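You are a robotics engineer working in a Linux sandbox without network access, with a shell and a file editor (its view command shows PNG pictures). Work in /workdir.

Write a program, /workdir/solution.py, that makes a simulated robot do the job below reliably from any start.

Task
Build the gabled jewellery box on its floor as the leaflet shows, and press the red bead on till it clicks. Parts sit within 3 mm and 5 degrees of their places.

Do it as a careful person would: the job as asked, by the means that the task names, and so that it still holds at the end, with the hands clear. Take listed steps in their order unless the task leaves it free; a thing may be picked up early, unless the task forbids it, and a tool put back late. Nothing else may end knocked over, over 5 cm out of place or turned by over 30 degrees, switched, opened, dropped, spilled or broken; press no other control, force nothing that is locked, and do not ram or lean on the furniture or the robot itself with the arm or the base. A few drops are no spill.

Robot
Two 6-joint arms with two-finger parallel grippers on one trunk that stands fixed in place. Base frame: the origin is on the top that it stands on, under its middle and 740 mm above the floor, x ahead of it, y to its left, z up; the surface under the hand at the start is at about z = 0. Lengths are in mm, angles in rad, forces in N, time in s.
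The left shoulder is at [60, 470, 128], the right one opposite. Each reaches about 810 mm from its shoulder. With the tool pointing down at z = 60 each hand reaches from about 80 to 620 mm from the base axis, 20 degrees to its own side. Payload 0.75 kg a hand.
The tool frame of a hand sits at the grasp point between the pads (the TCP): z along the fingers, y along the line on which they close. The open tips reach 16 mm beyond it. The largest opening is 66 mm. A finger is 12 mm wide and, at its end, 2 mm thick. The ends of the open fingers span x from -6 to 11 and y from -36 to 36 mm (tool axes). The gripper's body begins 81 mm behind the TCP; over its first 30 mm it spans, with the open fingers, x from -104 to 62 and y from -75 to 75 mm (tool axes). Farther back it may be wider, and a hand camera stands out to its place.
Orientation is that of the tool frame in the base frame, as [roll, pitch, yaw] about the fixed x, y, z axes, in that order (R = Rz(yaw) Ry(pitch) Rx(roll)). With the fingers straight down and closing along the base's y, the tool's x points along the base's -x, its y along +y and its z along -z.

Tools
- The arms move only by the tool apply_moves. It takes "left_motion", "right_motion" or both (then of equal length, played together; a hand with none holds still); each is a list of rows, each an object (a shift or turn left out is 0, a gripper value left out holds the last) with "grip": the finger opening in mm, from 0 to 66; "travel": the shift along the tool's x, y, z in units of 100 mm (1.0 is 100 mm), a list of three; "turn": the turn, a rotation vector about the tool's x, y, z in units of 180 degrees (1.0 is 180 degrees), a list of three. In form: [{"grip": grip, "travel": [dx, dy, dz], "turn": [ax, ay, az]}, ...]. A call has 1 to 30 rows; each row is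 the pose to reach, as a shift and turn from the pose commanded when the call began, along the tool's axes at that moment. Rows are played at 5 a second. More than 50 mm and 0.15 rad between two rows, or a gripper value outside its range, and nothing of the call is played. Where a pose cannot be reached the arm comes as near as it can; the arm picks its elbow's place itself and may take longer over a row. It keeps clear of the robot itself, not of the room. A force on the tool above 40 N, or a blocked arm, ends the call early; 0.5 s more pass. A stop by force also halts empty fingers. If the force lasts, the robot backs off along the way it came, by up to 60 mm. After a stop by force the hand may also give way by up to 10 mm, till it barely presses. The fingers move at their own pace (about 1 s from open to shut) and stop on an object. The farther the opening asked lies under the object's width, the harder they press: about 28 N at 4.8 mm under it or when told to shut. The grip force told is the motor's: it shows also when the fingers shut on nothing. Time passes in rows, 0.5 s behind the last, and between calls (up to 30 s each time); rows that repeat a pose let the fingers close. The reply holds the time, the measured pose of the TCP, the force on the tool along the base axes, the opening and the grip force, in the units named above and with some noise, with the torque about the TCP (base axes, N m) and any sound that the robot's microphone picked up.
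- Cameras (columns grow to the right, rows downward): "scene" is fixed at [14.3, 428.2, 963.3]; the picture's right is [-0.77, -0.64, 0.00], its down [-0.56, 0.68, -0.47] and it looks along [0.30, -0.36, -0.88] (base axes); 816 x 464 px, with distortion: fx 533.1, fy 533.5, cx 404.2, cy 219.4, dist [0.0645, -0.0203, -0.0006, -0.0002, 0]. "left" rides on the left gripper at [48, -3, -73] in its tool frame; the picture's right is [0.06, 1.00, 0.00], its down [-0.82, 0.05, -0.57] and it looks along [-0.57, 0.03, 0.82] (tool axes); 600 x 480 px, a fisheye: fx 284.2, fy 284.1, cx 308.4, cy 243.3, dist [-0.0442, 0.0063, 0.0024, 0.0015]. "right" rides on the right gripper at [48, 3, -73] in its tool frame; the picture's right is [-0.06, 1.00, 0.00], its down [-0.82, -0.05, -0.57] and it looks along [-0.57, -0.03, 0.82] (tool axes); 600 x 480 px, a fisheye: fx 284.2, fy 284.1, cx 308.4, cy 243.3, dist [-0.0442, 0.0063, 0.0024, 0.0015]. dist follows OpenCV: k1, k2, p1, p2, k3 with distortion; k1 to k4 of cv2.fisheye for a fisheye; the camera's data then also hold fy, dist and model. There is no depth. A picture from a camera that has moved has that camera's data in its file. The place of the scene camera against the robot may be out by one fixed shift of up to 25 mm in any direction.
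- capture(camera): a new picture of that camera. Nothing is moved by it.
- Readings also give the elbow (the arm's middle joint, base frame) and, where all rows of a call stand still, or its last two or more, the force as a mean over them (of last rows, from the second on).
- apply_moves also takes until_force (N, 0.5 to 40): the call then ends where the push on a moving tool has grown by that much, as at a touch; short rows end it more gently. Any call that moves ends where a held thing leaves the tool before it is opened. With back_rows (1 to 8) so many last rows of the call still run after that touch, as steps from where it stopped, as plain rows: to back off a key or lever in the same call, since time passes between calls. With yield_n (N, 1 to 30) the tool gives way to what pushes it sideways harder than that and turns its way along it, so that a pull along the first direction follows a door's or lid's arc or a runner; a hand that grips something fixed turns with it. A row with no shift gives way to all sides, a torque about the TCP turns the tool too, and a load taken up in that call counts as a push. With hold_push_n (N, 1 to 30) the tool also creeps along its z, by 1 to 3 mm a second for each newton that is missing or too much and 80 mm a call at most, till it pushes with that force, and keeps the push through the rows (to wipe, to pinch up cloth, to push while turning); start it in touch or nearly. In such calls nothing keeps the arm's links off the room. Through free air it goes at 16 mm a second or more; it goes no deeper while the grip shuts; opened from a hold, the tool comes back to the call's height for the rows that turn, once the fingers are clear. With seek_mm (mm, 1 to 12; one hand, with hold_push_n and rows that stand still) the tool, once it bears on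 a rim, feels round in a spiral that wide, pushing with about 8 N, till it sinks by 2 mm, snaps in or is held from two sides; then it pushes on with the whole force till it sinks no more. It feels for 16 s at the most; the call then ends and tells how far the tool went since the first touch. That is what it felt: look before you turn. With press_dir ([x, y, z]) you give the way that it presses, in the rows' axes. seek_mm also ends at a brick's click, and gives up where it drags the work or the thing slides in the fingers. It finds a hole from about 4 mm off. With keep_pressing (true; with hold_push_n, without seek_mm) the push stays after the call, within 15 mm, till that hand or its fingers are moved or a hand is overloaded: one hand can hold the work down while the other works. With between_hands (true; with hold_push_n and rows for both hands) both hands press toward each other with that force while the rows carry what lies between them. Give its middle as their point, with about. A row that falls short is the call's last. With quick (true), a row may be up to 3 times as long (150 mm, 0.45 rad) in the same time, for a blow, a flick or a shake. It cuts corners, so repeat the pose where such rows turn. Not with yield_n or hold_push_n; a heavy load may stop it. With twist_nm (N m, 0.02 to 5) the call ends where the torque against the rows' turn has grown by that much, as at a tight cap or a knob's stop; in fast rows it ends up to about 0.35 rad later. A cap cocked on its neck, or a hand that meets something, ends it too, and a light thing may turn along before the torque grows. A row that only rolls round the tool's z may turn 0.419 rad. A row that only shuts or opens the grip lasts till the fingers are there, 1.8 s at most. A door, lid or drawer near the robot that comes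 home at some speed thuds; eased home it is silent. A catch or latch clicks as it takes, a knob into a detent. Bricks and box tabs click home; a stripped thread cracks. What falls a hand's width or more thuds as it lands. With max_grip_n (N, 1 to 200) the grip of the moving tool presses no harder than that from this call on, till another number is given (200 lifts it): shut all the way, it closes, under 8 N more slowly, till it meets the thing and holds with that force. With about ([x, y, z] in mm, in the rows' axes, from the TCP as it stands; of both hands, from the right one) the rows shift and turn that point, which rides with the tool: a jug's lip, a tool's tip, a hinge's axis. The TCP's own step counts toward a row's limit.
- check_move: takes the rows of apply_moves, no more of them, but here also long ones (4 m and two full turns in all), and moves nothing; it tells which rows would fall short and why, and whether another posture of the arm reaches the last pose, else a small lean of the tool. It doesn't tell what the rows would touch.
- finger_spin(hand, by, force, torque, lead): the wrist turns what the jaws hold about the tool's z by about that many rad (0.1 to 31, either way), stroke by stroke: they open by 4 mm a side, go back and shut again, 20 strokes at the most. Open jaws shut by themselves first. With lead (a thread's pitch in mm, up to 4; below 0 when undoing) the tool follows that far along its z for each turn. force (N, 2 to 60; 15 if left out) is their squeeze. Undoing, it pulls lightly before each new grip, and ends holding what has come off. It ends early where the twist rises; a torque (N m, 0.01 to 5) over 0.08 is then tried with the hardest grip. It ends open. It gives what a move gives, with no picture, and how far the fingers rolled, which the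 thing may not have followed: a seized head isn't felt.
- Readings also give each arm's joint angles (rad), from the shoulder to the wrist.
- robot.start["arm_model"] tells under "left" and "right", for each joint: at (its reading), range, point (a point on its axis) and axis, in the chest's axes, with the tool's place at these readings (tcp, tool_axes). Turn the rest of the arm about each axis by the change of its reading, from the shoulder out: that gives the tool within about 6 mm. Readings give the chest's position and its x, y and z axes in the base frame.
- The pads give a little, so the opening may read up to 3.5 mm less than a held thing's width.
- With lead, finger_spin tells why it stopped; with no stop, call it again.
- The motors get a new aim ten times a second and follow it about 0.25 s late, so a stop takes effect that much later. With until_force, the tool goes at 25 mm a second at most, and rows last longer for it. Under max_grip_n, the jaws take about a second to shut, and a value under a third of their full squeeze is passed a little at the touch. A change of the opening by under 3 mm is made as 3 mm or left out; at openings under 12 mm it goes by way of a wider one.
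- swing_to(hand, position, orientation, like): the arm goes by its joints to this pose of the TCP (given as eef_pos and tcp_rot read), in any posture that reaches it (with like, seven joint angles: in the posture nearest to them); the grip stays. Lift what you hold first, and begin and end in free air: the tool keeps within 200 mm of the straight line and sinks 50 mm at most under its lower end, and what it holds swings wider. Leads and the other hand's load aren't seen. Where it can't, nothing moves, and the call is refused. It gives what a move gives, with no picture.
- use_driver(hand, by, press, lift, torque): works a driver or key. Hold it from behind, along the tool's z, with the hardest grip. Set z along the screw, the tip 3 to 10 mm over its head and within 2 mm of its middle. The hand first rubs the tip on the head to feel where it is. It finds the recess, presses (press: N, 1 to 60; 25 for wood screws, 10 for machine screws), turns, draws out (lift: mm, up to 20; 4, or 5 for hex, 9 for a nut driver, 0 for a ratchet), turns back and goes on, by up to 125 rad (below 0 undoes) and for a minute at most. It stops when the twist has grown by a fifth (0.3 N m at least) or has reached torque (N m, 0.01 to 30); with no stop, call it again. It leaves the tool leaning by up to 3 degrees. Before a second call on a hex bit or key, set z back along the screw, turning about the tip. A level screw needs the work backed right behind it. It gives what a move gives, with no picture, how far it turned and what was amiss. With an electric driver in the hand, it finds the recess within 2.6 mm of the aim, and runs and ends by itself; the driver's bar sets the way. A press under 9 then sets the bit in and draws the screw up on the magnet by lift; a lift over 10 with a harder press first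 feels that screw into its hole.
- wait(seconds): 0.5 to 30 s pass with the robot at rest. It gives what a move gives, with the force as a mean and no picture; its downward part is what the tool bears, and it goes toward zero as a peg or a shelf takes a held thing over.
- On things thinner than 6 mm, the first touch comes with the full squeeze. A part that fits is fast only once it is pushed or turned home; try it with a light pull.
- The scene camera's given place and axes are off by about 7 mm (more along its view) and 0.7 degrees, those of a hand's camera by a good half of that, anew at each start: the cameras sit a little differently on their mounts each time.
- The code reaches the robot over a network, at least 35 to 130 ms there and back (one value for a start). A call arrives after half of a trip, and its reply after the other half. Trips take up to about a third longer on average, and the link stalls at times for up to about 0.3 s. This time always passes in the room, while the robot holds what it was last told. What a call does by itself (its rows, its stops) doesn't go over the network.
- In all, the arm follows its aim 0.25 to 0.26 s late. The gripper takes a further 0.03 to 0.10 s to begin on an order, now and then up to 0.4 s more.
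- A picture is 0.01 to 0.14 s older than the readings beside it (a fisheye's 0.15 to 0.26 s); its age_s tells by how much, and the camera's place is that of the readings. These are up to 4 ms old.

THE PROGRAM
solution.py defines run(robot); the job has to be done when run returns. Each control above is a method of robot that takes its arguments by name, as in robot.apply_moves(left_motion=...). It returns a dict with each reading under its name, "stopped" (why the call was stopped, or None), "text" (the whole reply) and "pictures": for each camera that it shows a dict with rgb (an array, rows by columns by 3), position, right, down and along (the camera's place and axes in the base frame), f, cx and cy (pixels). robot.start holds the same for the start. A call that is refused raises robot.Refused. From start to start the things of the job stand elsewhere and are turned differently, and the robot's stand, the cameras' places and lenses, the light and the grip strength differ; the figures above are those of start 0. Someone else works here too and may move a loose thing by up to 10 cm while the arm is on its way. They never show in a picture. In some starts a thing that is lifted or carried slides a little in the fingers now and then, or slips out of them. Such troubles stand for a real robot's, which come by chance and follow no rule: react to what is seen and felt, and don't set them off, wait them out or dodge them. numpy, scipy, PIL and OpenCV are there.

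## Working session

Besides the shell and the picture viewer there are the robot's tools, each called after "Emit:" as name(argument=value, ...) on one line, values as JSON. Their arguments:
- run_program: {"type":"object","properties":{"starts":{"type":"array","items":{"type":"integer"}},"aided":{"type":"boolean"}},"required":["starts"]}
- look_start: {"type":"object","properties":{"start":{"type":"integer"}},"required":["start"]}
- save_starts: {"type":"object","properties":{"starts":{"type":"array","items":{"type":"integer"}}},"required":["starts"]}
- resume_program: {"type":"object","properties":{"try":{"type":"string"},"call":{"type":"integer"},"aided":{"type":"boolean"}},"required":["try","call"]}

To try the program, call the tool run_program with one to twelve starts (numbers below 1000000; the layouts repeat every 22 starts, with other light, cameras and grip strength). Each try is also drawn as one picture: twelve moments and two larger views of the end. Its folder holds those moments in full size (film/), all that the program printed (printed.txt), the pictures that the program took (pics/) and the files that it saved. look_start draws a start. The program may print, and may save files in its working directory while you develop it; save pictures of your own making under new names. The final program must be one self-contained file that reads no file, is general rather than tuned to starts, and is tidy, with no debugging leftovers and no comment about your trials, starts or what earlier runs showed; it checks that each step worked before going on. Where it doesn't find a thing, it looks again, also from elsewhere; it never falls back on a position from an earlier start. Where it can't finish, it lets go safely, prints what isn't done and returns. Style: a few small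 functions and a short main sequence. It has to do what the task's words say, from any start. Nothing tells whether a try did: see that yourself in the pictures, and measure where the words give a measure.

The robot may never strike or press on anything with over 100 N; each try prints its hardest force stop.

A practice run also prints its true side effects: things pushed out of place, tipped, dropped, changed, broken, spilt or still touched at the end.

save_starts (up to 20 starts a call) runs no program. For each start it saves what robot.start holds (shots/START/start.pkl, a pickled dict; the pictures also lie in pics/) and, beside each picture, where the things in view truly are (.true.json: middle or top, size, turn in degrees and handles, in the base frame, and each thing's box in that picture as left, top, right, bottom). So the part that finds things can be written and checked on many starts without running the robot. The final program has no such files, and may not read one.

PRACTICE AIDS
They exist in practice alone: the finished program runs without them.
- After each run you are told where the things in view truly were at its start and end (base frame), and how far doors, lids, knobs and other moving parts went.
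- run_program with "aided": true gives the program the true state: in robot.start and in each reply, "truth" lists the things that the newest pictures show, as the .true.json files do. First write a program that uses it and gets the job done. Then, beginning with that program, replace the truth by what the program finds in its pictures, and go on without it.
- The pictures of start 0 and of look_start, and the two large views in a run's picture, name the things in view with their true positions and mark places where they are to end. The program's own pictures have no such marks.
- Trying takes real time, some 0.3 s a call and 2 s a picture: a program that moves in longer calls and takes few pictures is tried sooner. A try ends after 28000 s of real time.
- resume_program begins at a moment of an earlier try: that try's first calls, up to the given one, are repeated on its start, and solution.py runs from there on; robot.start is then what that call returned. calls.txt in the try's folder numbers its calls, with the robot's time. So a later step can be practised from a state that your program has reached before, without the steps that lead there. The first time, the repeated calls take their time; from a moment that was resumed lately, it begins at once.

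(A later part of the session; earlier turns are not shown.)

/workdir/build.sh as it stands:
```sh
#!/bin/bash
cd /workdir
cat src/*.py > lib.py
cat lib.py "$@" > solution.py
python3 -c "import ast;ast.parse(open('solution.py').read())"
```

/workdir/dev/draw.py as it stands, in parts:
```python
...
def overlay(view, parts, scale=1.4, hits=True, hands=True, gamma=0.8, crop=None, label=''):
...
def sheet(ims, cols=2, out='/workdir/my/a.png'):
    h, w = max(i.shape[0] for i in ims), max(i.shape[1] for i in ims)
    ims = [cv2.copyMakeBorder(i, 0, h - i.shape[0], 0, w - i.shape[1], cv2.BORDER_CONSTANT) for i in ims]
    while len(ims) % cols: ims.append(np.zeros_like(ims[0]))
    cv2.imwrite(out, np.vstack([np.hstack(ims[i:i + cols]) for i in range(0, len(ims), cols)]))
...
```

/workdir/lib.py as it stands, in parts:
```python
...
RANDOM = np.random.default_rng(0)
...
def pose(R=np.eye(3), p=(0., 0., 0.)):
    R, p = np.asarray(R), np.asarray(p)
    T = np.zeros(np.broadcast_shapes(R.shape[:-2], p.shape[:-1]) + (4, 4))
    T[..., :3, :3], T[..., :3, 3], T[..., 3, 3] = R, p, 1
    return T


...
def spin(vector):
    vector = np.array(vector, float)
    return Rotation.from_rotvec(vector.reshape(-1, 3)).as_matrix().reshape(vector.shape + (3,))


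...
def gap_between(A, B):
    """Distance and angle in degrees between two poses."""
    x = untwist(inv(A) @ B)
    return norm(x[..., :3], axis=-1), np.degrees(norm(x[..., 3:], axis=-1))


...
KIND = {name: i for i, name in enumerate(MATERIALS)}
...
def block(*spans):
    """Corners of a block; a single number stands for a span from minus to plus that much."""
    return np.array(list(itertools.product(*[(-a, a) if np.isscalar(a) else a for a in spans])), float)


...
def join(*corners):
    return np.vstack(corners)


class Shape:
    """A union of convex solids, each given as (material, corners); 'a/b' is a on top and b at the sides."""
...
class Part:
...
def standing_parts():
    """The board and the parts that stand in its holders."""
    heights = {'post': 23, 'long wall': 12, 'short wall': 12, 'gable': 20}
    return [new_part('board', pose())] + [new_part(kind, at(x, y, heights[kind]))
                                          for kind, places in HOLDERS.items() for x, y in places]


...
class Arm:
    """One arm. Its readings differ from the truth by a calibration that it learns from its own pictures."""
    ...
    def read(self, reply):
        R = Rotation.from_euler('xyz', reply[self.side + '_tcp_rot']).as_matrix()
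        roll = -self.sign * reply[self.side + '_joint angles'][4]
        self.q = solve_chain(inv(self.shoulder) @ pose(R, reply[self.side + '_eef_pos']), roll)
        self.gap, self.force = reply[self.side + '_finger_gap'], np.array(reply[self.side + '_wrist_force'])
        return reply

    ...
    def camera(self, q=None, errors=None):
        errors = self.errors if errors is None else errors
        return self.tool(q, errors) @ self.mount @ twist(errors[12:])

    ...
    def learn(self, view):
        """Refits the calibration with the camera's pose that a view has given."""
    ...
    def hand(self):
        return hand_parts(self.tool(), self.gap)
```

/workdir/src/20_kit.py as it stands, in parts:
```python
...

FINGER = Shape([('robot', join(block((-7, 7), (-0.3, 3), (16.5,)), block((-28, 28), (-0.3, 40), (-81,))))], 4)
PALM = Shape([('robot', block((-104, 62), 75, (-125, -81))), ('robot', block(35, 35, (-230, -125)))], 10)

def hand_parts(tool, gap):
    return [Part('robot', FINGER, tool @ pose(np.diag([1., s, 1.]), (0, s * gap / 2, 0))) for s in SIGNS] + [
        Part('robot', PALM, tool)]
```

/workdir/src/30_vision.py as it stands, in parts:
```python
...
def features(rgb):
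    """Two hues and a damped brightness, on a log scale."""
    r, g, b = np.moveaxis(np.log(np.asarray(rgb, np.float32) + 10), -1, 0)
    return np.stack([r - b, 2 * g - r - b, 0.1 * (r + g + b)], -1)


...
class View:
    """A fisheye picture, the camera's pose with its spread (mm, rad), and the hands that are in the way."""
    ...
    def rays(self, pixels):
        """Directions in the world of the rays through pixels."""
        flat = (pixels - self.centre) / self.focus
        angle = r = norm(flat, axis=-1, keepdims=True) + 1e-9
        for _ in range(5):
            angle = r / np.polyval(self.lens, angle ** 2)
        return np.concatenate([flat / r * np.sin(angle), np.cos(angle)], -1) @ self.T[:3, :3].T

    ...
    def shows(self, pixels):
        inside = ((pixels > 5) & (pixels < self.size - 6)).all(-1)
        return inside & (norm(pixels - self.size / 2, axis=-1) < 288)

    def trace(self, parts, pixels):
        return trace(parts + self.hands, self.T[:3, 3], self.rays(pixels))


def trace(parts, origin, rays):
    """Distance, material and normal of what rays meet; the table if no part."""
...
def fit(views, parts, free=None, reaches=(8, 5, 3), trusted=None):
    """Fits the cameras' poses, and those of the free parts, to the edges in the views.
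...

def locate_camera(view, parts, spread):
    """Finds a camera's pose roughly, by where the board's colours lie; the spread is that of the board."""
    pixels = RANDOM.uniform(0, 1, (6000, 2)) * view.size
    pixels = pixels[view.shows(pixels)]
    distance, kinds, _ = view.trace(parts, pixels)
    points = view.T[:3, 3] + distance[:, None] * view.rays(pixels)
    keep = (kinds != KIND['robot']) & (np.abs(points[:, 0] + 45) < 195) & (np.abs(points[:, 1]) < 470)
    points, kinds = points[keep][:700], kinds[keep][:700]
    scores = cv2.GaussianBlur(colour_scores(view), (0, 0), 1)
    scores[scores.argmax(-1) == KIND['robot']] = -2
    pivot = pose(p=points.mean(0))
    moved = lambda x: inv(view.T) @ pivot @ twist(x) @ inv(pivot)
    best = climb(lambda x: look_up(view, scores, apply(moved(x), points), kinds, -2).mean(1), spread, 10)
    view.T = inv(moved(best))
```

Emit:
run_program(starts=[0,4,7,12,15,16,18])

```text
start 0: the program ran to its end; ended at 72 s after 59 calls; force stops 0; side effects: none; picture: runs/015_start0/film.png
truly, at the start (base frame, mm): grooved post middle [434.0, 312.0, 60.0], turned -90.0 degrees; grooved post middle [376.0, 312.0, 60.0], turned -90.0 degrees; grooved post middle [318.0, 312.0, 60.0], turned -90.0 degrees; grooved post middle [260.0, 312.0, 60.0], turned -90.0 degrees; long wall middle [264.0, -275.0, 50.0], turned -90.0 degrees; short wall middle [264.0, -422.0, 50.0], turned -90.0 degrees; long wall middle [206.0, -275.0, 50.0], turned -90.0 degrees; short wall middle [206.0, -422.0, 50.0], turned -90.0 degrees; ring insert middle [392.0, -269.0, 38.0], turned -17.0 degrees; eaves frame middle [412.0, 170.0, 24.0], turned -90.0 degrees; pointed gable middle [334.0, -422.0, 45.0], turned -90.0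 degrees; pointed gable middle [409.0, -422.0, 45.0], turned -90.0 degrees; roof panel middle [303.0, 170.0, 25.0], turned -90.0 degrees; roof panel middle [182.0, 172.0, 25.0], turned 77.0 degrees; ridge beam middle [119.0, -194.0, 11.0], turned 105.0 degrees; ridge bead middle [204.0, 312.0, 20.0], turned -90.0 degrees
truly, at the end (base frame, mm): grooved post middle [434.0, 312.0, 60.0], turned -90.0 degrees; grooved post middle [376.0, 312.0, 60.0], turned -90.0 degrees; grooved post middle [318.0, 312.0, 60.0], turned -90.0 degrees; grooved post middle [260.0, 312.0, 60.0], turned -90.0 degrees; long wall middle [264.0, -275.0, 50.0], turned -90.0 degrees; short wall middle [264.0, -422.0, 50.0], turned -90.0 degrees; long wall middle [206.0, -275.0, 50.0], turned -90.0 degrees; short wall middle [206.0, -422.0, 50.0], turned -90.0 degrees; ring insert middle [392.0, -269.0, 38.0], turned -17.0 degrees; eaves frame middle [412.0, 170.0, 24.0], turned -90.0 degrees; pointed gable middle [334.0, -422.0, 45.0], turned -90.0 degrees; roof panel middle [303.0, 170.0, 25.0], turned -90.0 degrees; roof panel middle [182.0, 172.0, 25.0], turned 77.0 degrees; ridge beam middle [119.0, -194.0, 11.0], turned 105.0 degrees; ridge bead middle [204.0, 312.0, 20.0], turned -90.0 degrees; jewellery box floor middle [339.0, -70.0, 20.0], turned -90.0 degrees

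start 4: the program ran to its end; ended at 70 s after 59 calls; force stops 0; side effects: none; picture: runs/015_start4/film.png
truly, at the start (base frame, mm): grooved post middle [484.0, 312.0, 60.0], turned -90.0 degrees; grooved post middle [426.0, 312.0, 60.0], turned -90.0 degrees; grooved post middle [368.0, 312.0, 60.0], turned -90.0 degrees; grooved post middle [310.0, 312.0, 60.0], turned -90.0 degrees; long wall middle [314.0, -275.0, 50.0], turned -90.0 degrees; short wall middle [314.0, -422.0, 50.0], turned -90.0 degrees; long wall middle [256.0, -275.0, 50.0], turned -90.0 degrees; short wall middle [256.0, -422.0, 50.0], turned -90.0 degrees; ring insert middle [413.0, -262.0, 38.0], turned -177.0 degrees; eaves frame middle [462.0, 170.0, 24.0], turned -90.0 degrees; pointed gable middle [384.0, -422.0, 45.0], turned -90.0 degrees; pointed gable middle [459.0, -422.0, 45.0], turned -90.0 degrees; roof panel middle [353.0, 170.0, 25.0], turned -90.0 degrees; roof panel middle [192.0, 97.0, 20.0], turned 77.0 degrees; ridge beam middle [213.0, -130.0, 21.0], turned 173.0 degrees; ridge bead middle [310.0, 56.0, 20.0], turned -70.0 degrees
truly, at the end (base frame, mm): grooved post middle [484.0, 312.0, 60.0], turned -90.0 degrees; grooved post middle [426.0, 312.0, 60.0], turned -90.0 degrees; grooved post middle [368.0, 312.0, 60.0], turned -90.0 degrees; grooved post middle [310.0, 312.0, 60.0], turned -90.0 degrees; long wall middle [314.0, -275.0, 50.0], turned -90.0 degrees; short wall middle [314.0, -422.0, 50.0], turned -90.0 degrees; long wall middle [256.0, -275.0, 50.0], turned -90.0 degrees; short wall middle [256.0, -422.0, 50.0], turned -90.0 degrees; ring insert middle [413.0, -262.0, 38.0], turned -177.0 degrees; eaves frame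 middle [462.0, 170.0, 24.0], turned -90.0 degrees; pointed gable middle [384.0, -422.0, 45.0], turned -90.0 degrees; pointed gable middle [459.0, -422.0, 45.0], turned -90.0 degrees; roof panel middle [353.0, 170.0, 25.0], turned -90.0 degrees; roof panel middle [192.0, 97.0, 20.0], turned 77.0 degrees; ridge beam middle [213.0, -130.0, 21.0], turned 173.0 degrees; ridge bead middle [310.0, 56.0, 20.0], turned -70.0 degrees

start 7: the program ran to its end; ended at 73 s after 59 calls; force stops 0; side effects: none; picture: runs/015_start7/film.png
truly, at the start (base frame, mm): grooved post middle [434.0, 312.0, 60.0], turned -90.0 degrees; grooved post middle [376.0, 312.0, 60.0], turned -90.0 degrees; grooved post middle [318.0, 312.0, 60.0], turned -90.0 degrees; grooved post middle [260.0, 312.0, 60.0], turned -90.0 degrees; long wall middle [264.0, -275.0, 50.0], turned -90.0 degrees; short wall middle [264.0, -422.0, 50.0], turned -90.0 degrees; long wall middle [206.0, -275.0, 50.0], turned -90.0 degrees; short wall middle [206.0, -422.0, 50.0], turned -90.0 degrees; ring insert middle [403.0, -268.0, 38.0], turned 115.0 degrees; eaves frame middle [412.0, 170.0, 24.0], turned -90.0 degrees; pointed gable middle [334.0, -422.0, 45.0], turned -90.0 degrees; pointed gable middle [409.0, -422.0, 45.0], turned -90.0 degrees; roof panel middle [303.0, 170.0, 25.0], turned -90.0 degrees; roof panel middle [167.0, 200.0, 24.0], turned 179.0 degrees; ridge beam middle [138.0, -7.0, 18.0], turned 124.0 degrees; ridge bead middle [102.0, 268.0, 8.0], turned -147.0 degrees
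truly, at the end (base frame, mm): grooved post middle [434.0, 312.0, 60.0], turned -90.0 degrees; grooved post middle [376.0, 312.0, 60.0], turned -90.0 degrees; grooved post middle [318.0, 312.0, 60.0], turned -90.0 degrees; grooved post middle [260.0, 312.0, 60.0], turned -90.0 degrees; long wall middle [264.0, -275.0, 50.0], turned -90.0 degrees; short wall middle [264.0, -422.0, 50.0], turned -90.0 degrees; long wall middle [206.0, -275.0, 50.0], turned -90.0 degrees; short wall middle [206.0, -422.0, 50.0], turned -90.0 degrees; ring insert middle [403.0, -268.0, 38.0], turned 115.0 degrees; eaves frame middle [412.0, 170.0, 24.0], turned -90.0 degrees; pointed gable middle [334.0, -422.0, 45.0], turned -90.0 degrees; pointed gable middle [409.0, -422.0, 45.0], turned -90.0 degrees; roof panel middle [303.0, 170.0, 25.0], turned -90.0 degrees; roof panel middle [167.0, 200.0, 24.0], turned 179.0 degrees; ridge beam middle [138.0, -7.0, 18.0], turned 124.0 degrees; ridge bead middle [102.0, 268.0, 8.0], turned -147.0 degrees

start 12: the program ran to its end; ended at 76 s after 59 calls; force stops 0; side effects: none; picture: runs/015_start12/film.png
truly, at the start (base frame, mm): grooved post middle [484.0, 312.0, 60.0], turned -90.0 degrees; grooved post middle [426.0, 312.0, 60.0], turned -90.0 degrees; grooved post middle [368.0, 312.0, 60.0], turned -90.0 degrees; grooved post middle [310.0, 312.0, 60.0], turned -90.0 degrees; long wall middle [314.0, -275.0, 50.0], turned -90.0 degrees; short wall middle [314.0, -422.0, 50.0], turned -90.0 degrees; long wall middle [256.0, -275.0, 50.0], turned -90.0 degrees; short wall middle [256.0, -422.0, 50.0], turned -90.0 degrees; ring insert middle [423.0, -275.0, 38.0], turned 29.0 degrees; eaves frame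 middle [462.0, 170.0, 24.0], turned -90.0 degrees; pointed gable middle [384.0, -422.0, 45.0], turned -90.0 degrees; pointed gable middle [459.0, -422.0, 45.0], turned -90.0 degrees; roof panel middle [353.0, 170.0, 25.0], turned -90.0 degrees; roof panel middle [262.0, 59.0, 25.0], turned -88.0 degrees; ridge beam middle [203.0, -40.0, 11.0], turned -90.0 degrees; ridge bead middle [181.0, 232.0, 8.0], turned -76.0 degrees
truly, at the end (base frame, mm): grooved post middle [484.0, 312.0, 60.0], turned -90.0 degrees; grooved post middle [426.0, 312.0, 60.0], turned -90.0 degrees; grooved post middle [368.0, 312.0, 60.0], turned -90.0 degrees; grooved post middle [310.0, 312.0, 60.0], turned -90.0 degrees; long wall middle [314.0, -275.0, 50.0], turned -90.0 degrees; short wall middle [314.0, -422.0, 50.0], turned -90.0 degrees; long wall middle [256.0, -275.0, 50.0], turned -90.0 degrees; short wall middle [256.0, -422.0, 50.0], turned -90.0 degrees; ring insert middle [423.0, -275.0, 38.0], turned 29.0 degrees; eaves frame middle [462.0, 170.0, 24.0], turned -90.0 degrees; pointed gable middle [384.0, -422.0, 45.0], turned -90.0 degrees; pointed gable middle [459.0, -422.0, 45.0], turned -90.0 degrees; roof panel middle [353.0, 170.0, 25.0], turned -90.0 degrees; roof panel middle [262.0, 59.0, 25.0], turned -88.0 degrees; ridge beam middle [203.0, -40.0, 11.0], turned -90.0 degrees; ridge bead middle [181.0, 232.0, 8.0], turned -76.0 degrees

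start 15: the program ran to its end; ended at 74 s after 59 calls; force stops 0; side effects: none; picture: runs/015_start15/film.png
truly, at the start (base frame, mm): grooved post middle [434.0, 312.0, 60.0], turned -90.0 degrees; grooved post middle [376.0, 312.0, 60.0], turned -90.0 degrees; grooved post middle [318.0, 312.0, 60.0], turned -90.0 degrees; grooved post middle [260.0, 312.0, 60.0], turned -90.0 degrees; long wall middle [264.0, -275.0, 50.0], turned -90.0 degrees; short wall middle [264.0, -422.0, 50.0], turned -90.0 degrees; long wall middle [206.0, -275.0, 50.0], turned -90.0 degrees; short wall middle [206.0, -422.0, 50.0], turned -90.0 degrees; ring insert middle [357.0, -236.0, 38.0], turned 176.0 degrees; eaves frame middle [412.0, 170.0, 24.0], turned -90.0 degrees; pointed gable middle [334.0, -422.0, 45.0], turned -90.0 degrees; pointed gable middle [409.0, -422.0, 45.0], turned -90.0 degrees; roof panel middle [303.0, 170.0, 25.0], turned -90.0 degrees; roof panel middle [114.0, 273.0, 13.0], turned -89.0 degrees; ridge beam middle [161.0, 63.0, 19.0], turned 108.0 degrees; ridge bead middle [245.0, 182.0, 20.0], turned -18.0 degrees
truly, at the end (base frame, mm): grooved post middle [434.0, 312.0, 60.0], turned -90.0 degrees; grooved post middle [376.0, 312.0, 60.0], turned -90.0 degrees; grooved post middle [318.0, 312.0, 60.0], turned -90.0 degrees; grooved post middle [260.0, 312.0, 60.0], turned -90.0 degrees; long wall middle [264.0, -275.0, 50.0], turned -90.0 degrees; long wall middle [206.0, -275.0, 50.0], turned -90.0 degrees; ring insert middle [357.0, -236.0, 38.0], turned 176.0 degrees; eaves frame middle [412.0, 170.0, 24.0], turned -90.0 degrees; pointed gable middle [334.0, -422.0, 45.0], turned -90.0 degrees; pointed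 gable middle [409.0, -422.0, 45.0], turned -90.0 degrees; roof panel middle [303.0, 170.0, 25.0], turned -90.0 degrees; roof panel middle [114.0, 273.0, 13.0], turned -89.0 degrees; ridge beam middle [161.0, 63.0, 19.0], turned 108.0 degrees; ridge bead middle [245.0, 182.0, 20.0], turned -18.0 degrees; jewellery box floor middle [339.0, -70.0, 20.0], turned -90.0 degrees; jewellery kit board middle [324.0, -70.0, 12.0], turned -90.0 degrees

start 16: the program ran to its end; ended at 75 s after 59 calls; force stops 0; side effects: none; picture: runs/015_start16/film.png
truly, at the start (base frame, mm): grooved post middle [434.0, 312.0, 60.0], turned -90.0 degrees; grooved post middle [376.0, 312.0, 60.0], turned -90.0 degrees; grooved post middle [318.0, 312.0, 60.0], turned -90.0 degrees; grooved post middle [260.0, 312.0, 60.0], turned -90.0 degrees; long wall middle [264.0, -275.0, 50.0], turned -90.0 degrees; short wall middle [264.0, -422.0, 50.0], turned -90.0 degrees; long wall middle [206.0, -275.0, 50.0], turned -90.0 degrees; short wall middle [206.0, -422.0, 50.0], turned -90.0 degrees; ring insert middle [360.0, -284.0, 38.0], turned -84.0 degrees; eaves frame middle [412.0, 170.0, 24.0], turned -90.0 degrees; pointed gable middle [334.0, -422.0, 45.0], turned -90.0 degrees; pointed gable middle [409.0, -422.0, 45.0], turned -90.0 degrees; roof panel middle [303.0, 170.0, 25.0], turned -90.0 degrees; roof panel middle [124.0, 66.0, 19.0], turned -105.0 degrees; ridge beam middle [128.0, -224.0, 17.0], turned -61.0 degrees; ridge bead middle [245.0, 183.0, 20.0], turned -171.0 degrees
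truly, at the end (base frame, mm): grooved post middle [434.0, 312.0, 60.0], turned -90.0 degrees; grooved post middle [376.0, 312.0, 60.0], turned -90.0 degrees; grooved post middle [318.0, 312.0, 60.0], turned -90.0 degrees; grooved post middle [260.0, 312.0, 60.0], turned -90.0 degrees; long wall middle [264.0, -275.0, 50.0], turned -90.0 degrees; short wall middle [264.0, -422.0, 50.0], turned -90.0 degrees; long wall middle [206.0, -275.0, 50.0], turned -90.0 degrees; short wall middle [206.0, -422.0, 50.0], turned -90.0 degrees; ring insert middle [360.0, -284.0, 38.0], turned -84.0 degrees; eaves frame middle [412.0, 170.0, 24.0], turned -90.0 degrees; pointed gable middle [334.0, -422.0, 45.0], turned -90.0 degrees; pointed gable middle [409.0, -422.0, 45.0], turned -90.0 degrees; roof panel middle [303.0, 170.0, 25.0], turned -90.0 degrees; roof panel middle [124.0, 66.0, 19.0], turned -105.0 degrees; ridge beam middle [128.0, -224.0, 17.0], turned -61.0 degrees; ridge bead middle [245.0, 183.0, 20.0], turned -171.0 degrees

start 18: the program ran to its end; ended at 70 s after 59 calls; force stops 0; side effects: none; picture: runs/015_start18/film.png
truly, at the start (base frame, mm): grooved post middle [434.0, 312.0, 60.0], turned -90.0 degrees; grooved post middle [376.0, 312.0, 60.0], turned -90.0 degrees; grooved post middle [318.0, 312.0, 60.0], turned -90.0 degrees; grooved post middle [260.0, 312.0, 60.0], turned -90.0 degrees; long wall middle [264.0, -275.0, 50.0], turned -90.0 degrees; short wall middle [264.0, -422.0, 50.0], turned -90.0 degrees; long wall middle [206.0, -275.0, 50.0], turned -90.0 degrees; short wall middle [206.0, -422.0, 50.0], turned -90.0 degrees; ring insert middle [381.0, -246.0, 38.0], turned 173.0 degrees; eaves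 frame middle [418.0, 162.0, 24.0], turned 88.0 degrees; pointed gable middle [334.0, -422.0, 45.0], turned -90.0 degrees; pointed gable middle [409.0, -422.0, 45.0], turned -90.0 degrees; roof panel middle [303.0, 170.0, 25.0], turned -90.0 degrees; roof panel middle [114.0, 218.0, 13.0], turned 104.0 degrees; ridge beam middle [161.0, -99.0, 20.0], turned -120.0 degrees; ridge bead middle [245.0, 128.0, 20.0], turned 177.0 degrees
truly, at the end (base frame, mm): grooved post middle [434.0, 312.0, 60.0], turned -90.0 degrees; grooved post middle [376.0, 312.0, 60.0], turned -90.0 degrees; grooved post middle [318.0, 312.0, 60.0], turned -90.0 degrees; grooved post middle [260.0, 312.0, 60.0], turned -90.0 degrees; long wall middle [264.0, -275.0, 50.0], turned -90.0 degrees; short wall middle [264.0, -422.0, 50.0], turned -90.0 degrees; long wall middle [206.0, -275.0, 50.0], turned -90.0 degrees; short wall middle [206.0, -422.0, 50.0], turned -90.0 degrees; ring insert middle [381.0, -246.0, 38.0], turned 173.0 degrees; eaves frame middle [418.0, 162.0, 24.0], turned 88.0 degrees; pointed gable middle [334.0, -422.0, 45.0], turned -90.0 degrees; pointed gable middle [409.0, -422.0, 45.0], turned -90.0 degrees; roof panel middle [303.0, 170.0, 25.0], turned -90.0 degrees; roof panel middle [114.0, 218.0, 13.0], turned 104.0 degrees; ridge beam middle [161.0, -99.0, 20.0], turned -120.0 degrees; ridge bead middle [245.0, 128.0, 20.0], turned 177.0 degrees
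```

```bash
cd /workdir/dev && cat > t_cal.py <<'EOF'
from draw import *
class Fake:
    def __init__(s, st): s.start = st
def calibrate(run, verbose=True):
    log, st = pickle.load(open(run + '/log.pkl', 'rb')); arms = {s: Arm(Fake(st), s) for s in ('left', 'right')}; parts = standing_parts(); views = []
    for l in log:
        a = arms[l['side']]; o = arms['left' if l['side'] == 'right' else 'right']; a.q, a.gap, o.q, o.gap = l['q'], l['gap'], l['oq'], l['ogap']
        n = len(a.sightings); t0 = time.time()
        v = View(l['pic'], a.balance, a.camera(), (30, 0.1) if n < 4 else (5, 0.02), a.hand()); v.q = a.q; T0 = v.T
        if n < 2: locate_camera(v, parts, (40, 40, 10, 0.04, 0.04, 0.08) if n == 0 else (10, 10, 5, 0.03, 0.03, 0.03)); v.expected = v.T
        fit([v], parts, reaches=(20, 12, 8, 5, 3))
        if v.match > 0.4: a.learn(v)
        v.hands = a.hand() + o.hand(); views.append(v)
        if verbose: print(l['side'][0], '%.2f' % v.match, len(v.edges['good']), 'pred %.1f %.2f' % gap_between(T0, v.T), 'after %.1f %.2f' % gap_between(a.camera(), v.T), '%.1fs' % (time.time() - t0))
    return log, arms, parts, views
if __name__ == '__main__':
    log, arms, parts, views = calibrate(sys.argv[1])
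    for a in arms.values(): print(a.errors[:3], np.degrees(a.errors[3:12]), a.errors[12:15], np.degrees(a.errors[15:]))
    sheet([overlay(views[i], parts, hits=False) for i in map(int, sys.argv[2:])])
EOF
python3 t_cal.py ../runs/014_start13 14 15 16 17
```

```text
l 0.09 508 pred 209.6 16.52 after 209.6 16.52 0.4s
l 0.06 274 pred 197.7 19.79 after 197.7 19.79 0.4s
l 0.34 297 pred 46.5 6.31 after 46.5 6.31 0.4s
l 0.12 500 pred 145.4 16.80 after 145.4 16.80 0.4s
l 0.02 430 pred 225.5 34.75 after 225.5 34.75 0.4s
l 0.75 318 pred 7.2 1.77 after 0.0 0.00 0.4s
l 0.74 294 pred 8.4 1.53 after 0.2 0.04 0.4s
r 0.75 507 pred 11.5 5.03 after 0.0 0.01 0.5s
r 0.77 418 pred 7.5 0.57 after 0.2 0.03 0.4s
r 0.75 324 pred 5.6 1.01 after 0.3 0.05 0.1s
r 0.80 478 pred 0.7 0.18 after 0.4 0.09 0.1s
r 0.83 424 pred 0.9 0.11 after 0.3 0.04 0.1s
r 0.70 227 pred 1.1 0.16 after 0.6 0.13 0.1s
r 0.79 577 pred 0.6 0.17 after 0.2 0.09 0.1s
r 0.79 250 pred 1.1 0.12 after 0.9 0.09 0.1s
r 0.79 251 pred 1.0 0.16 after 0.9 0.13 0.1s
r 0.80 268 pred 0.8 0.09 after 0.6 0.08 0.1s
r 0.79 266 pred 0.5 0.09 after 0.4 0.07 0.1s
[10.46 -2.92  0.31] [-0.83 -0.89 -0.2  -0.01  0.82  0.73  1.69 -0.52  0.23] [-2.89 -0.77 -3.83] [-0.15 -0.19 -0.09]
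[17.26  3.05  0.27] [-0.42  0.09  1.11  0.07 -0.28  0.32 -3.77  1.4   2.36] [ 3.07 -1.56 -6.86] [-0.47 -0.01  0.03]
```

View /workdir/my/a.png

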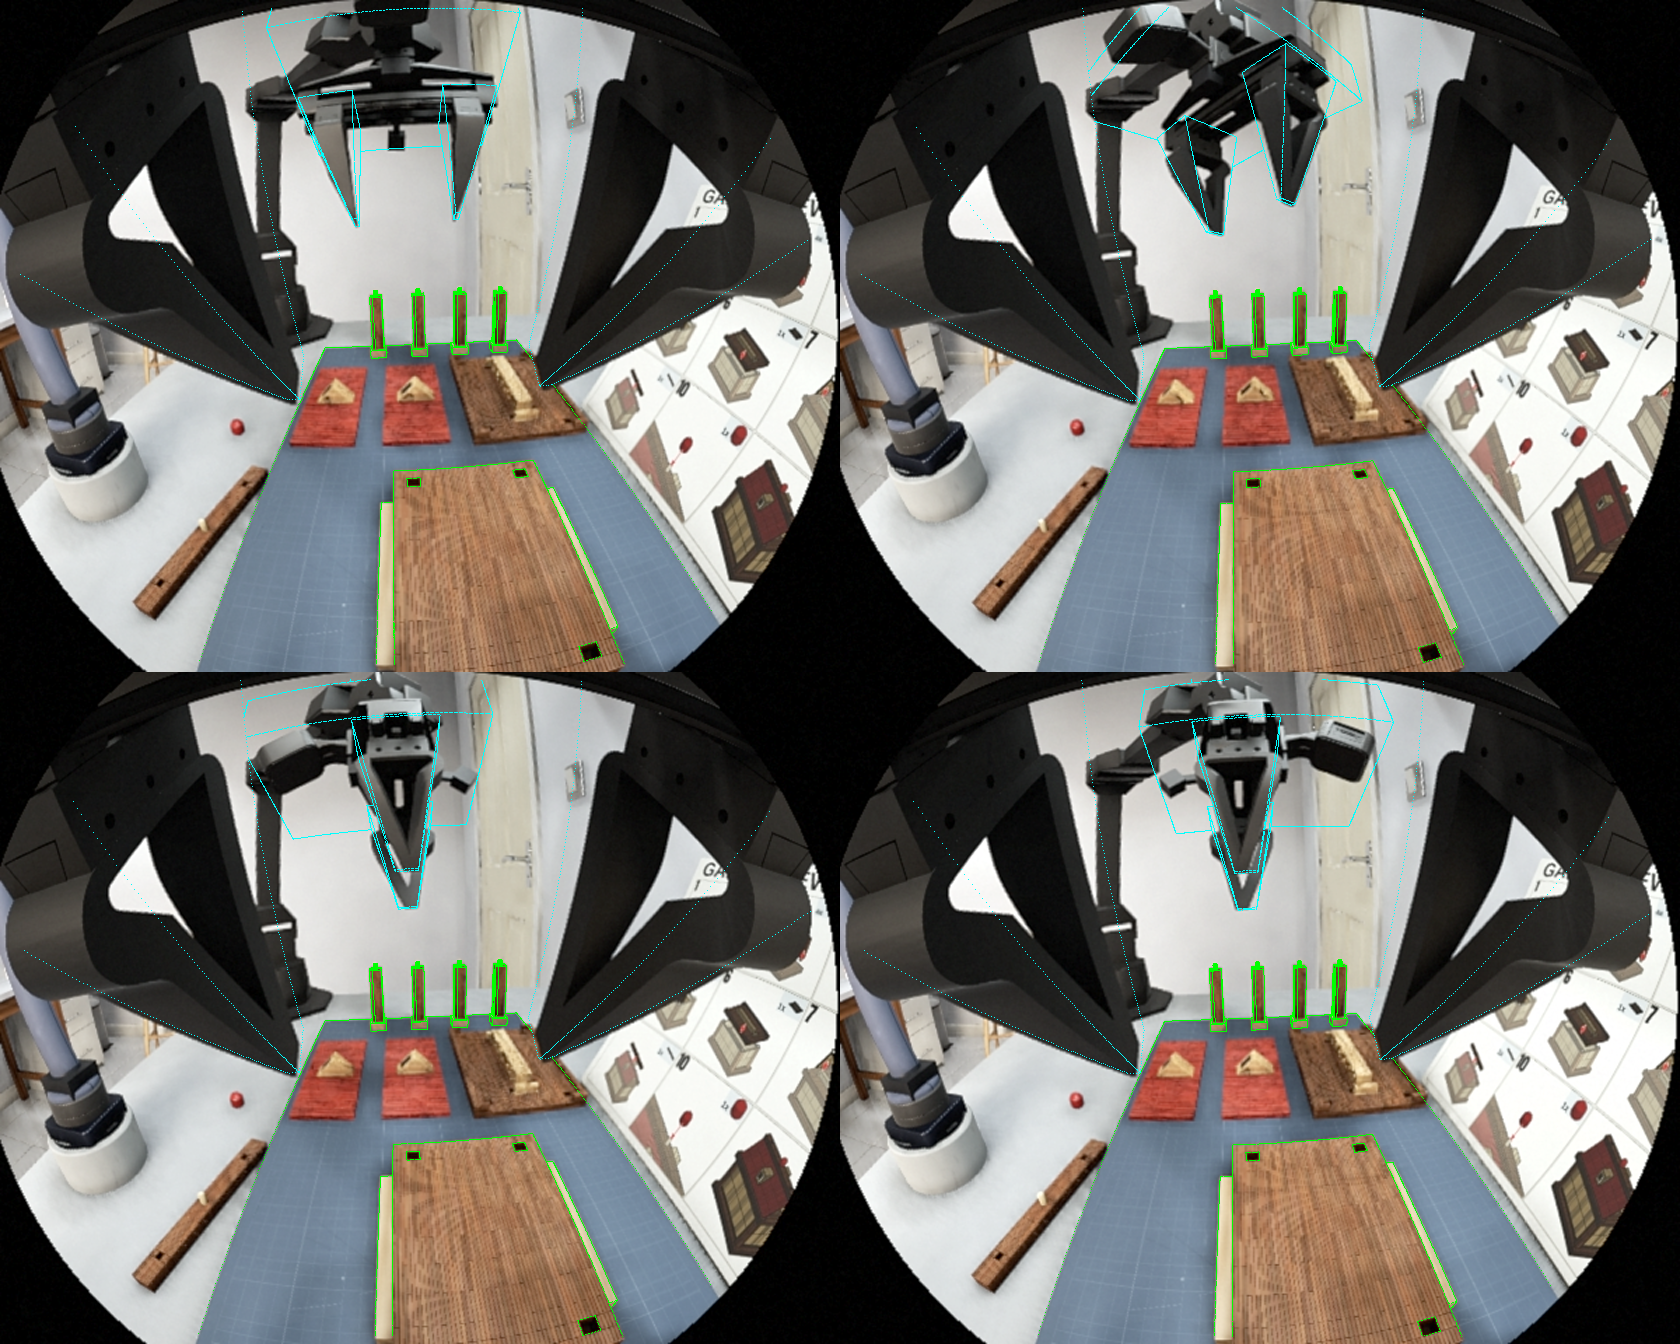

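```bash
cd /workdir && python3 - <<'EOF'
p='/workdir/src/30_vision.py'; s=open(p).read()
a=s.index('def locate_camera')
s=s[:a]+'''def locate_camera(view, parts, tries):
    """Fits a camera whose pose is known only roughly, from ever farther guesses till the edges agree."""
    guess, best = view.T, (0, view.T)
    for k in range(tries):
        x = RANDOM.standard_normal(6) * [25, 15, 5, 0.03, 0.03, 0.03] * min(k, 1 + k / 15)
        view.T = pose(spin(x[3:]) @ guess[:3, :3], guess[:3, 3] + x[:3])
        fit([view], parts, reaches=(30, 20, 12, 8, 5))
        best = max(best, (view.match, view.T), key=lambda tried: tried[0])
        if view.match > 0.62:
            break
    view.T = best[1]
    fit([view], parts, reaches=(5, 3))


'''
open(p,'w').write(s)
p='/workdir/src/20_kit.py'; s=open(p).read()
a=s.index('FINGER = '); b=s.index('def hand_parts')
s=s[:a]+'''FINGER = Shape([('robot', join(block((-6, 7), (-0.2, 2.5), (16.3,)), block((-24, 29), (-0.2, 27), (-58,)))),
                ('robot', block((-26, 30), (-0.2, 42), (-95, -58)))], 4)
PALM = Shape([('robot', block((-30, 32), 72, (-120, -81))), ('robot', block((-104, -30), 26, (-135, -81))),
              ('robot', block((32, 62), 11, (-100, -76))), ('robot', block(32, 32, (-230, -120)))], 8)


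'''+s[b:]
open(p,'w').write(s)
p='/workdir/dev/t_cal.py'; s=open(p).read()
a=s.index('        if n < 2'); b=s.index('        if v.match > 0.4')
s=s[:a]+"        locate_camera(v, parts, 40 if n < 2 else 4)\n"+s[b:]
s=s.replace("(30, 0.1) if n < 4","(60, 0.1) if n < 4")
s=s.replace("sheet([overlay(views[i], parts, hits=False) for i in map(int, sys.argv[2:])])","sheet([overlay(views[i], parts, hits=False, scale=3.5, crop=((310,390),115),gamma=0.6) for i in map(int, sys.argv[2:])])")
open(p,'w').write(s)
EOF
./build.sh; cd dev; cat > t2.py <<'EOF'
from t_cal import *
for run in sorted(glob.glob('../runs/01[45]_*')):
    t0=time.time(); log, arms, parts, views = calibrate(run, False)
    print(run[8:], ' '.join('%d'%(v.match*100) for v in views), '%.1fs'%(time.time()-t0), [np.r_[a.errors[12:15],np.degrees(a.errors[15:])].round(1) for a in arms.values()])
EOF
python3 t2.py; python3 t_cal.py ../runs/014_start13 14 15 16 17 >/dev/null
```

```text
014_start13 70 75 70 78 73 78 73 75 77 74 80 84 69 78 78 78 79 79 3.2s [array([-2.3, -0.7, -4.5, -0.4, -0.3, -0.2]), array([ 3.1, -1.6, -6.9, -0.5, -0. ,  0. ])]
015_start0 70 73 69 73 66 75 70 75 80 70 77 68 64 68 70 69 69 69 3.3s [array([-2.3,  1.4, -0.1, -0. , -0.1, -0.1]), array([-2.4,  1.5, -3.4,  0.4,  0. ,  0.1])]
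015_start12 57 81 72 73 79 80 75 76 82 72 77 84 71 73 75 75 75 75 8.3s [array([ 2.6, -3.3, -2. , -0.2,  0. , -0. ]), array([ 0.6,  0.9, -1.5,  0. ,  0.1,  0.1])]
015_start15 73 79 77 78 75 80 77 78 81 76 82 76 71 80 79 80 80 79 2.9s [array([-0.5, -2.8,  5.5, -0.5,  0.3,  0.2]), array([ 0.9,  0.4, -0.7, -0.5,  0.1, -0. ])]
015_start16 66 72 65 68 79 72 72 65 57 74 70 58 72 54 76 76 76 76 8.4s [array([-2.3,  1.2, -0.5, -0.2,  0.2,  0.2]), array([ 0.6, -2.1, -5.3, -0.3,  0.3,  0.2])]
015_start18 68 70 68 74 74 66 73 74 79 71 80 80 72 74 74 74 74 74 3.1s [array([-2.7, -2.3, -4.1,  0.1,  0.2,  0.2]), array([ 1. ,  1.2,  3.3, -0.6,  0.1,  0. ])]
015_start4 60 78 70 72 80 80 72 76 84 74 79 84 73 82 77 78 77 77 4.6s [array([-0.1, -5.7,  3.6, -0.5,  0.3,  0.2]), array([ 1.6, -1.6, -0.6,  0. , -0.2, -0.1])]
015_start7 67 83 74 82 77 80 76 78 82 75 84 77 71 75 75 75 75 75 3.0s [array([ 4.8,  4.5,  0.3, -0.3, -0.1, -0.1]), array([ 2.8, -2.4, -3.4,  0.1,  0.1, -0. ])]
```

View /workdir/my/a.png

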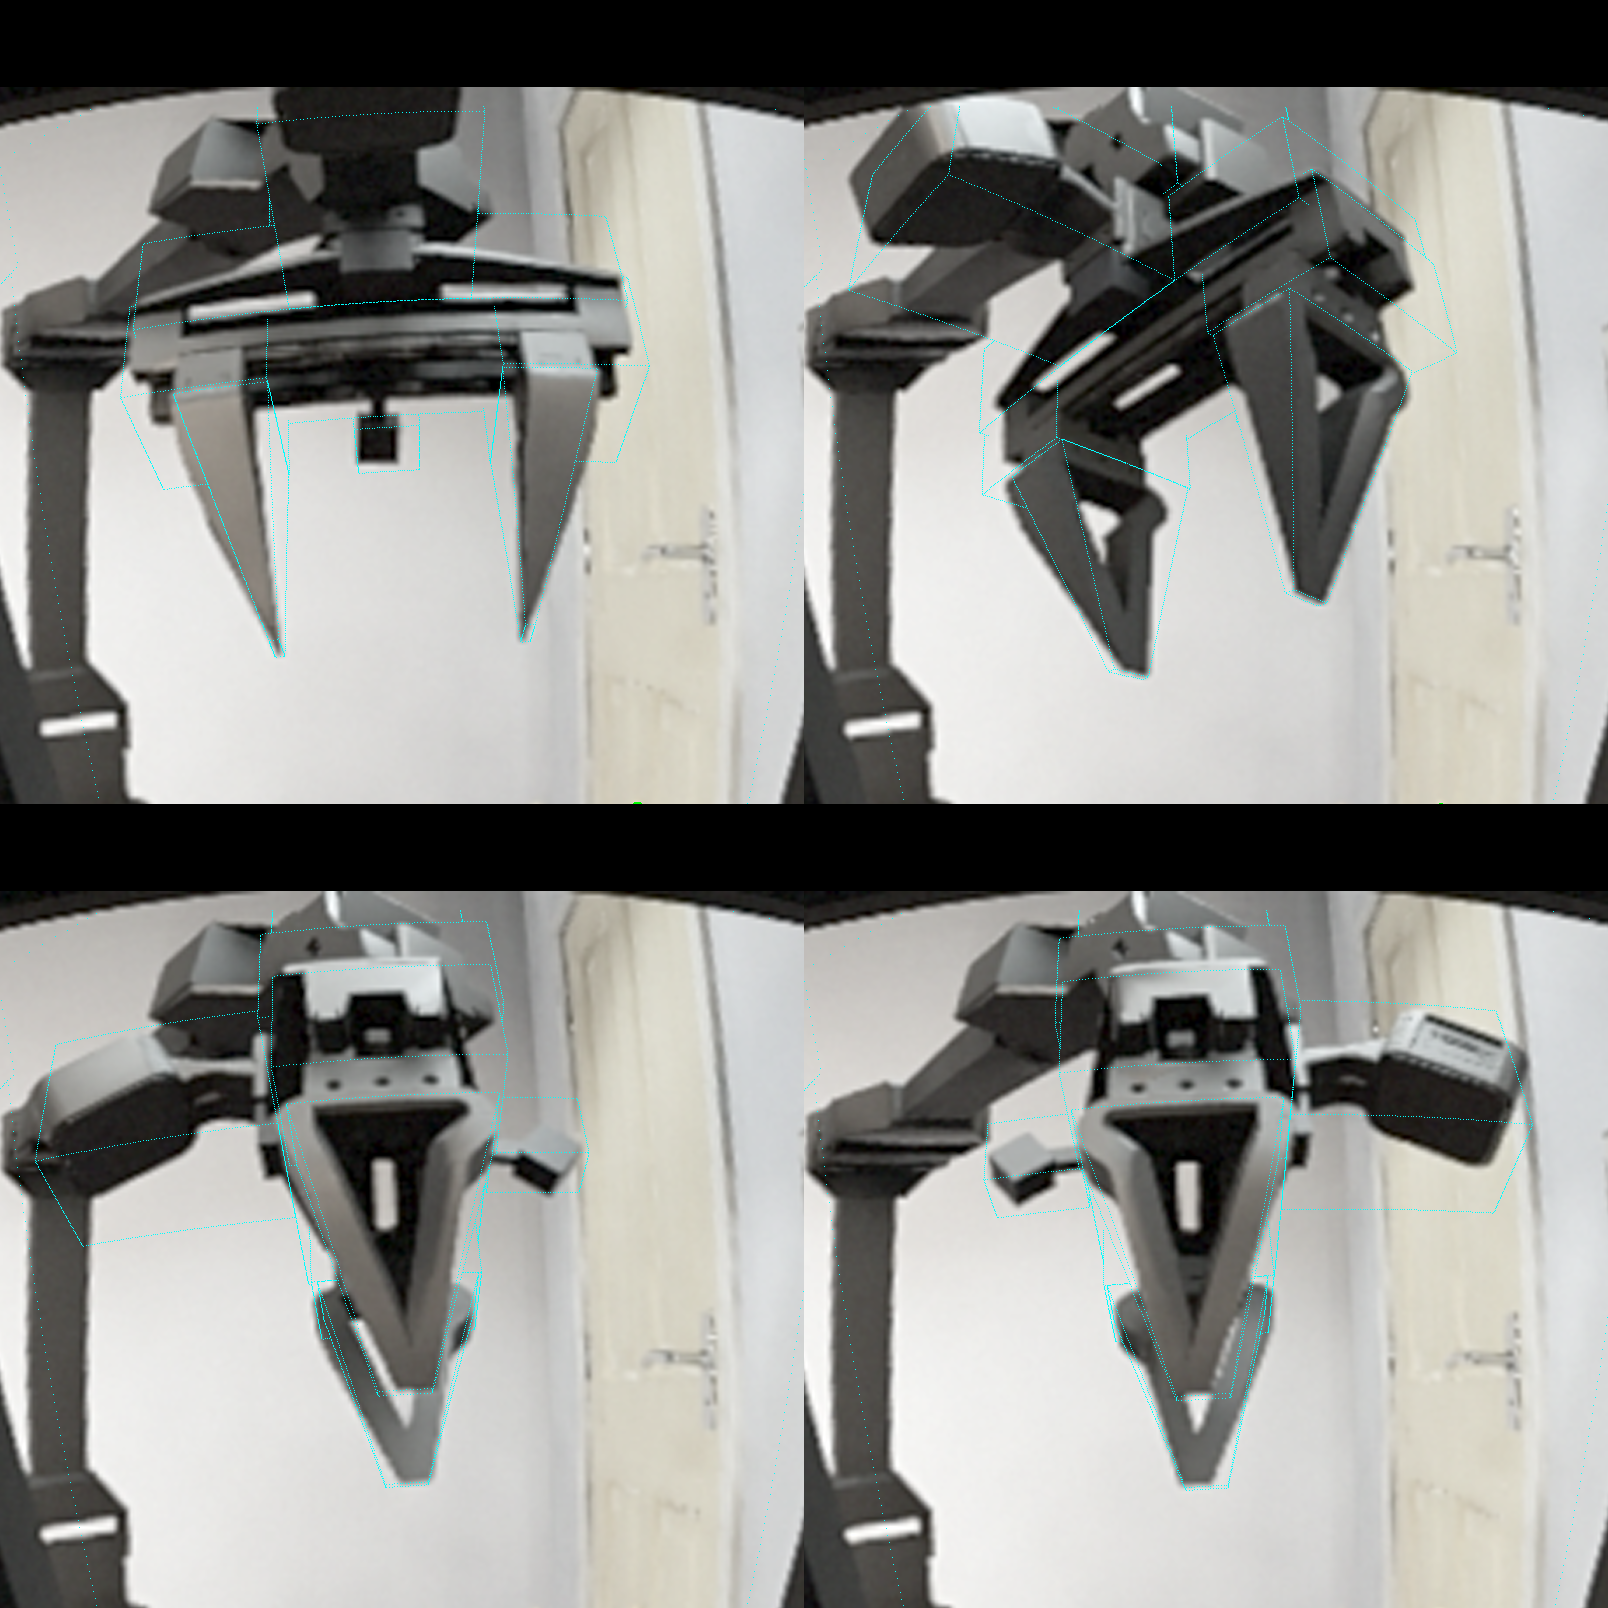

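```bash
cd /workdir
python3 - <<'EOF'
p='/workdir/src/20_kit.py'; s=open(p).read()
s=s.replace("join(block((-6, 7), (-0.2, 2.5), (16.3,)), block((-24, 29), (-0.2, 27), (-58,)))","join(block((-3.5, 7), (0, 2.5), (16,)), block((-23, 30), (2.5, 28), (-58,)))").replace("block((-26, 30), (-0.2, 42), (-95, -58))","block((-24, 31), (2.5, 36), (-85, -58))")
open(p,'w').write(s)
EOF
./build.sh; cd dev; cat > t3.py <<'EOF'
from t_cal import *
ims=[]
leaf=Part('leaf',Shape([('dark',np.array([(140+0.4*z+d,y,z) for y in (-200,200) for z in (0,240) for d in (0,3)]))],50),pose())
for run in sorted(glob.glob('../runs/01[45]_*')):
    log, arms, parts, views = calibrate(run, False)
    pickle.dump((arms, parts, views), open(run+'/cal.pkl','wb'))
    for side in (0,7):
        out={m:[] for m in ('table','blue','brown','pale','pine')}
        for v in views[side:side+7]:
            px = RANDOM.uniform(0, 1, (20000, 2)) * v.size; px = px[v.shows(px)]; d, k, n = v.trace(parts, px); W = v.T[:3, 3] + d[:, None] * v.rays(px)
            near = (abs(W[:, 0] + 70) < 205) & (abs(W[:, 1]) < 420); F = features(v.rgb[px[:, 1].astype(int), px[:, 0].astype(int)])
            for m in out:
                s=near & (k == KIND[m])
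                if s.sum()>60: out[m].append(np.median(F[s], 0))
        print(run[-7:],side,*[m+str(np.median(o,0)) for m,o in out.items() if o and m!='pine'],'blueV',np.array(out['blue'])[:,2].min().round(2),np.array(out['blue'])[:,2].max().round(2))
    if run[-2:] in ('t4','t0','16','18'): ims.append(overlay(views[2],parts+[leaf],hits=False,scale=1.2))
sheet(ims)
EOF
python3 t3.py
```

```text
start13 0 table[-0.04  0.03  1.57] blue[-0.08  0.    1.38] brown[ 0.65 -0.    1.39] pale[0.63 0.16 1.37] blueV 1.33 1.44
start13 7 table[-0.02  0.02  1.6 ] blue[-0.28  0.01  1.42] brown[ 0.68 -0.01  1.43] pale[0.68 0.14 1.4 ] blueV 1.39 1.44
_start0 0 table[0.   0.01 1.63] blue[-0.18 -0.01  1.43] brown[ 0.7  -0.03  1.44] pale[0.61 0.12 1.45] blueV 1.42 1.48
_start0 7 table[ 0.14 -0.04  1.58] blue[-0.12 -0.06  1.43] brown[ 0.85 -0.07  1.43] pale[0.85 0.09 1.39] blueV 1.4 1.44
start12 0 table[-0.01  0.04  1.57] blue[-0.27  0.03  1.36] brown[ 0.72 -0.01  1.34] pale[0.66 0.17 1.32] blueV 1.33 1.38
start12 7 table[0.05 0.04 1.55] blue[-0.22  0.03  1.36] brown[ 0.8  -0.    1.38] pale[0.85 0.18 1.23] blueV 1.29 1.38
start15 0 table[-0.06  0.02  1.53] blue[-0.36  0.01  1.38] brown[ 0.6  -0.03  1.4 ] pale[0.63 0.15 1.39] blueV 1.36 1.42
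start15 7 table[-0.1   0.01  1.52] blue[-0.33 -0.02  1.36] brown[ 0.64 -0.04  1.36] pale[0.68 0.13 1.32] blueV 1.29 1.38
start16 0 table[0.07 0.03 1.56] blue[-0.1   0.02  1.38] brown[0.79 0.03 1.45] pale[0.71 0.19 1.49] blueV 1.37 1.46
start16 7 table[0.09 0.04 1.53] blue[-0.08  0.05  1.41] brown[0.81 0.06 1.45] pale[0.71 0.21 1.51] blueV 1.38 1.44
start18 0 table[-0.01 -0.01  1.59] blue[-0.25 -0.05  1.4 ] brown[ 0.65 -0.05  1.4 ] pale[0.57 0.07 1.43] blueV 1.36 1.44
start18 7 table[ 0.02 -0.01  1.51] blue[-0.25 -0.03  1.37] brown[ 0.74 -0.03  1.42] pale[0.72 0.12 1.4 ] blueV 1.36 1.4
_start4 0 table[-0.03  0.01  1.56] blue[-0.31  0.    1.41] brown[ 0.67 -0.04  1.37] pale[0.55 0.1  1.38] blueV 1.39 1.43
_start4 7 table[-0.07  0.02  1.57] blue[-0.37  0.02  1.41] brown[ 0.62 -0.    1.42] pale[0.62 0.15 1.31] blueV 1.36 1.44
_start7 0 table[-0.05  0.05  1.59] blue[-0.24  0.05  1.43] brown[0.65 0.04 1.43] pale[0.59 0.19 1.39] blueV 1.39 1.45
_start7 7 table[0.01 0.03 1.63] blue[-0.24  0.04  1.46] brown[0.68 0.04 1.49] pale[0.71 0.17 1.4 ] blueV 1.42 1.51
```

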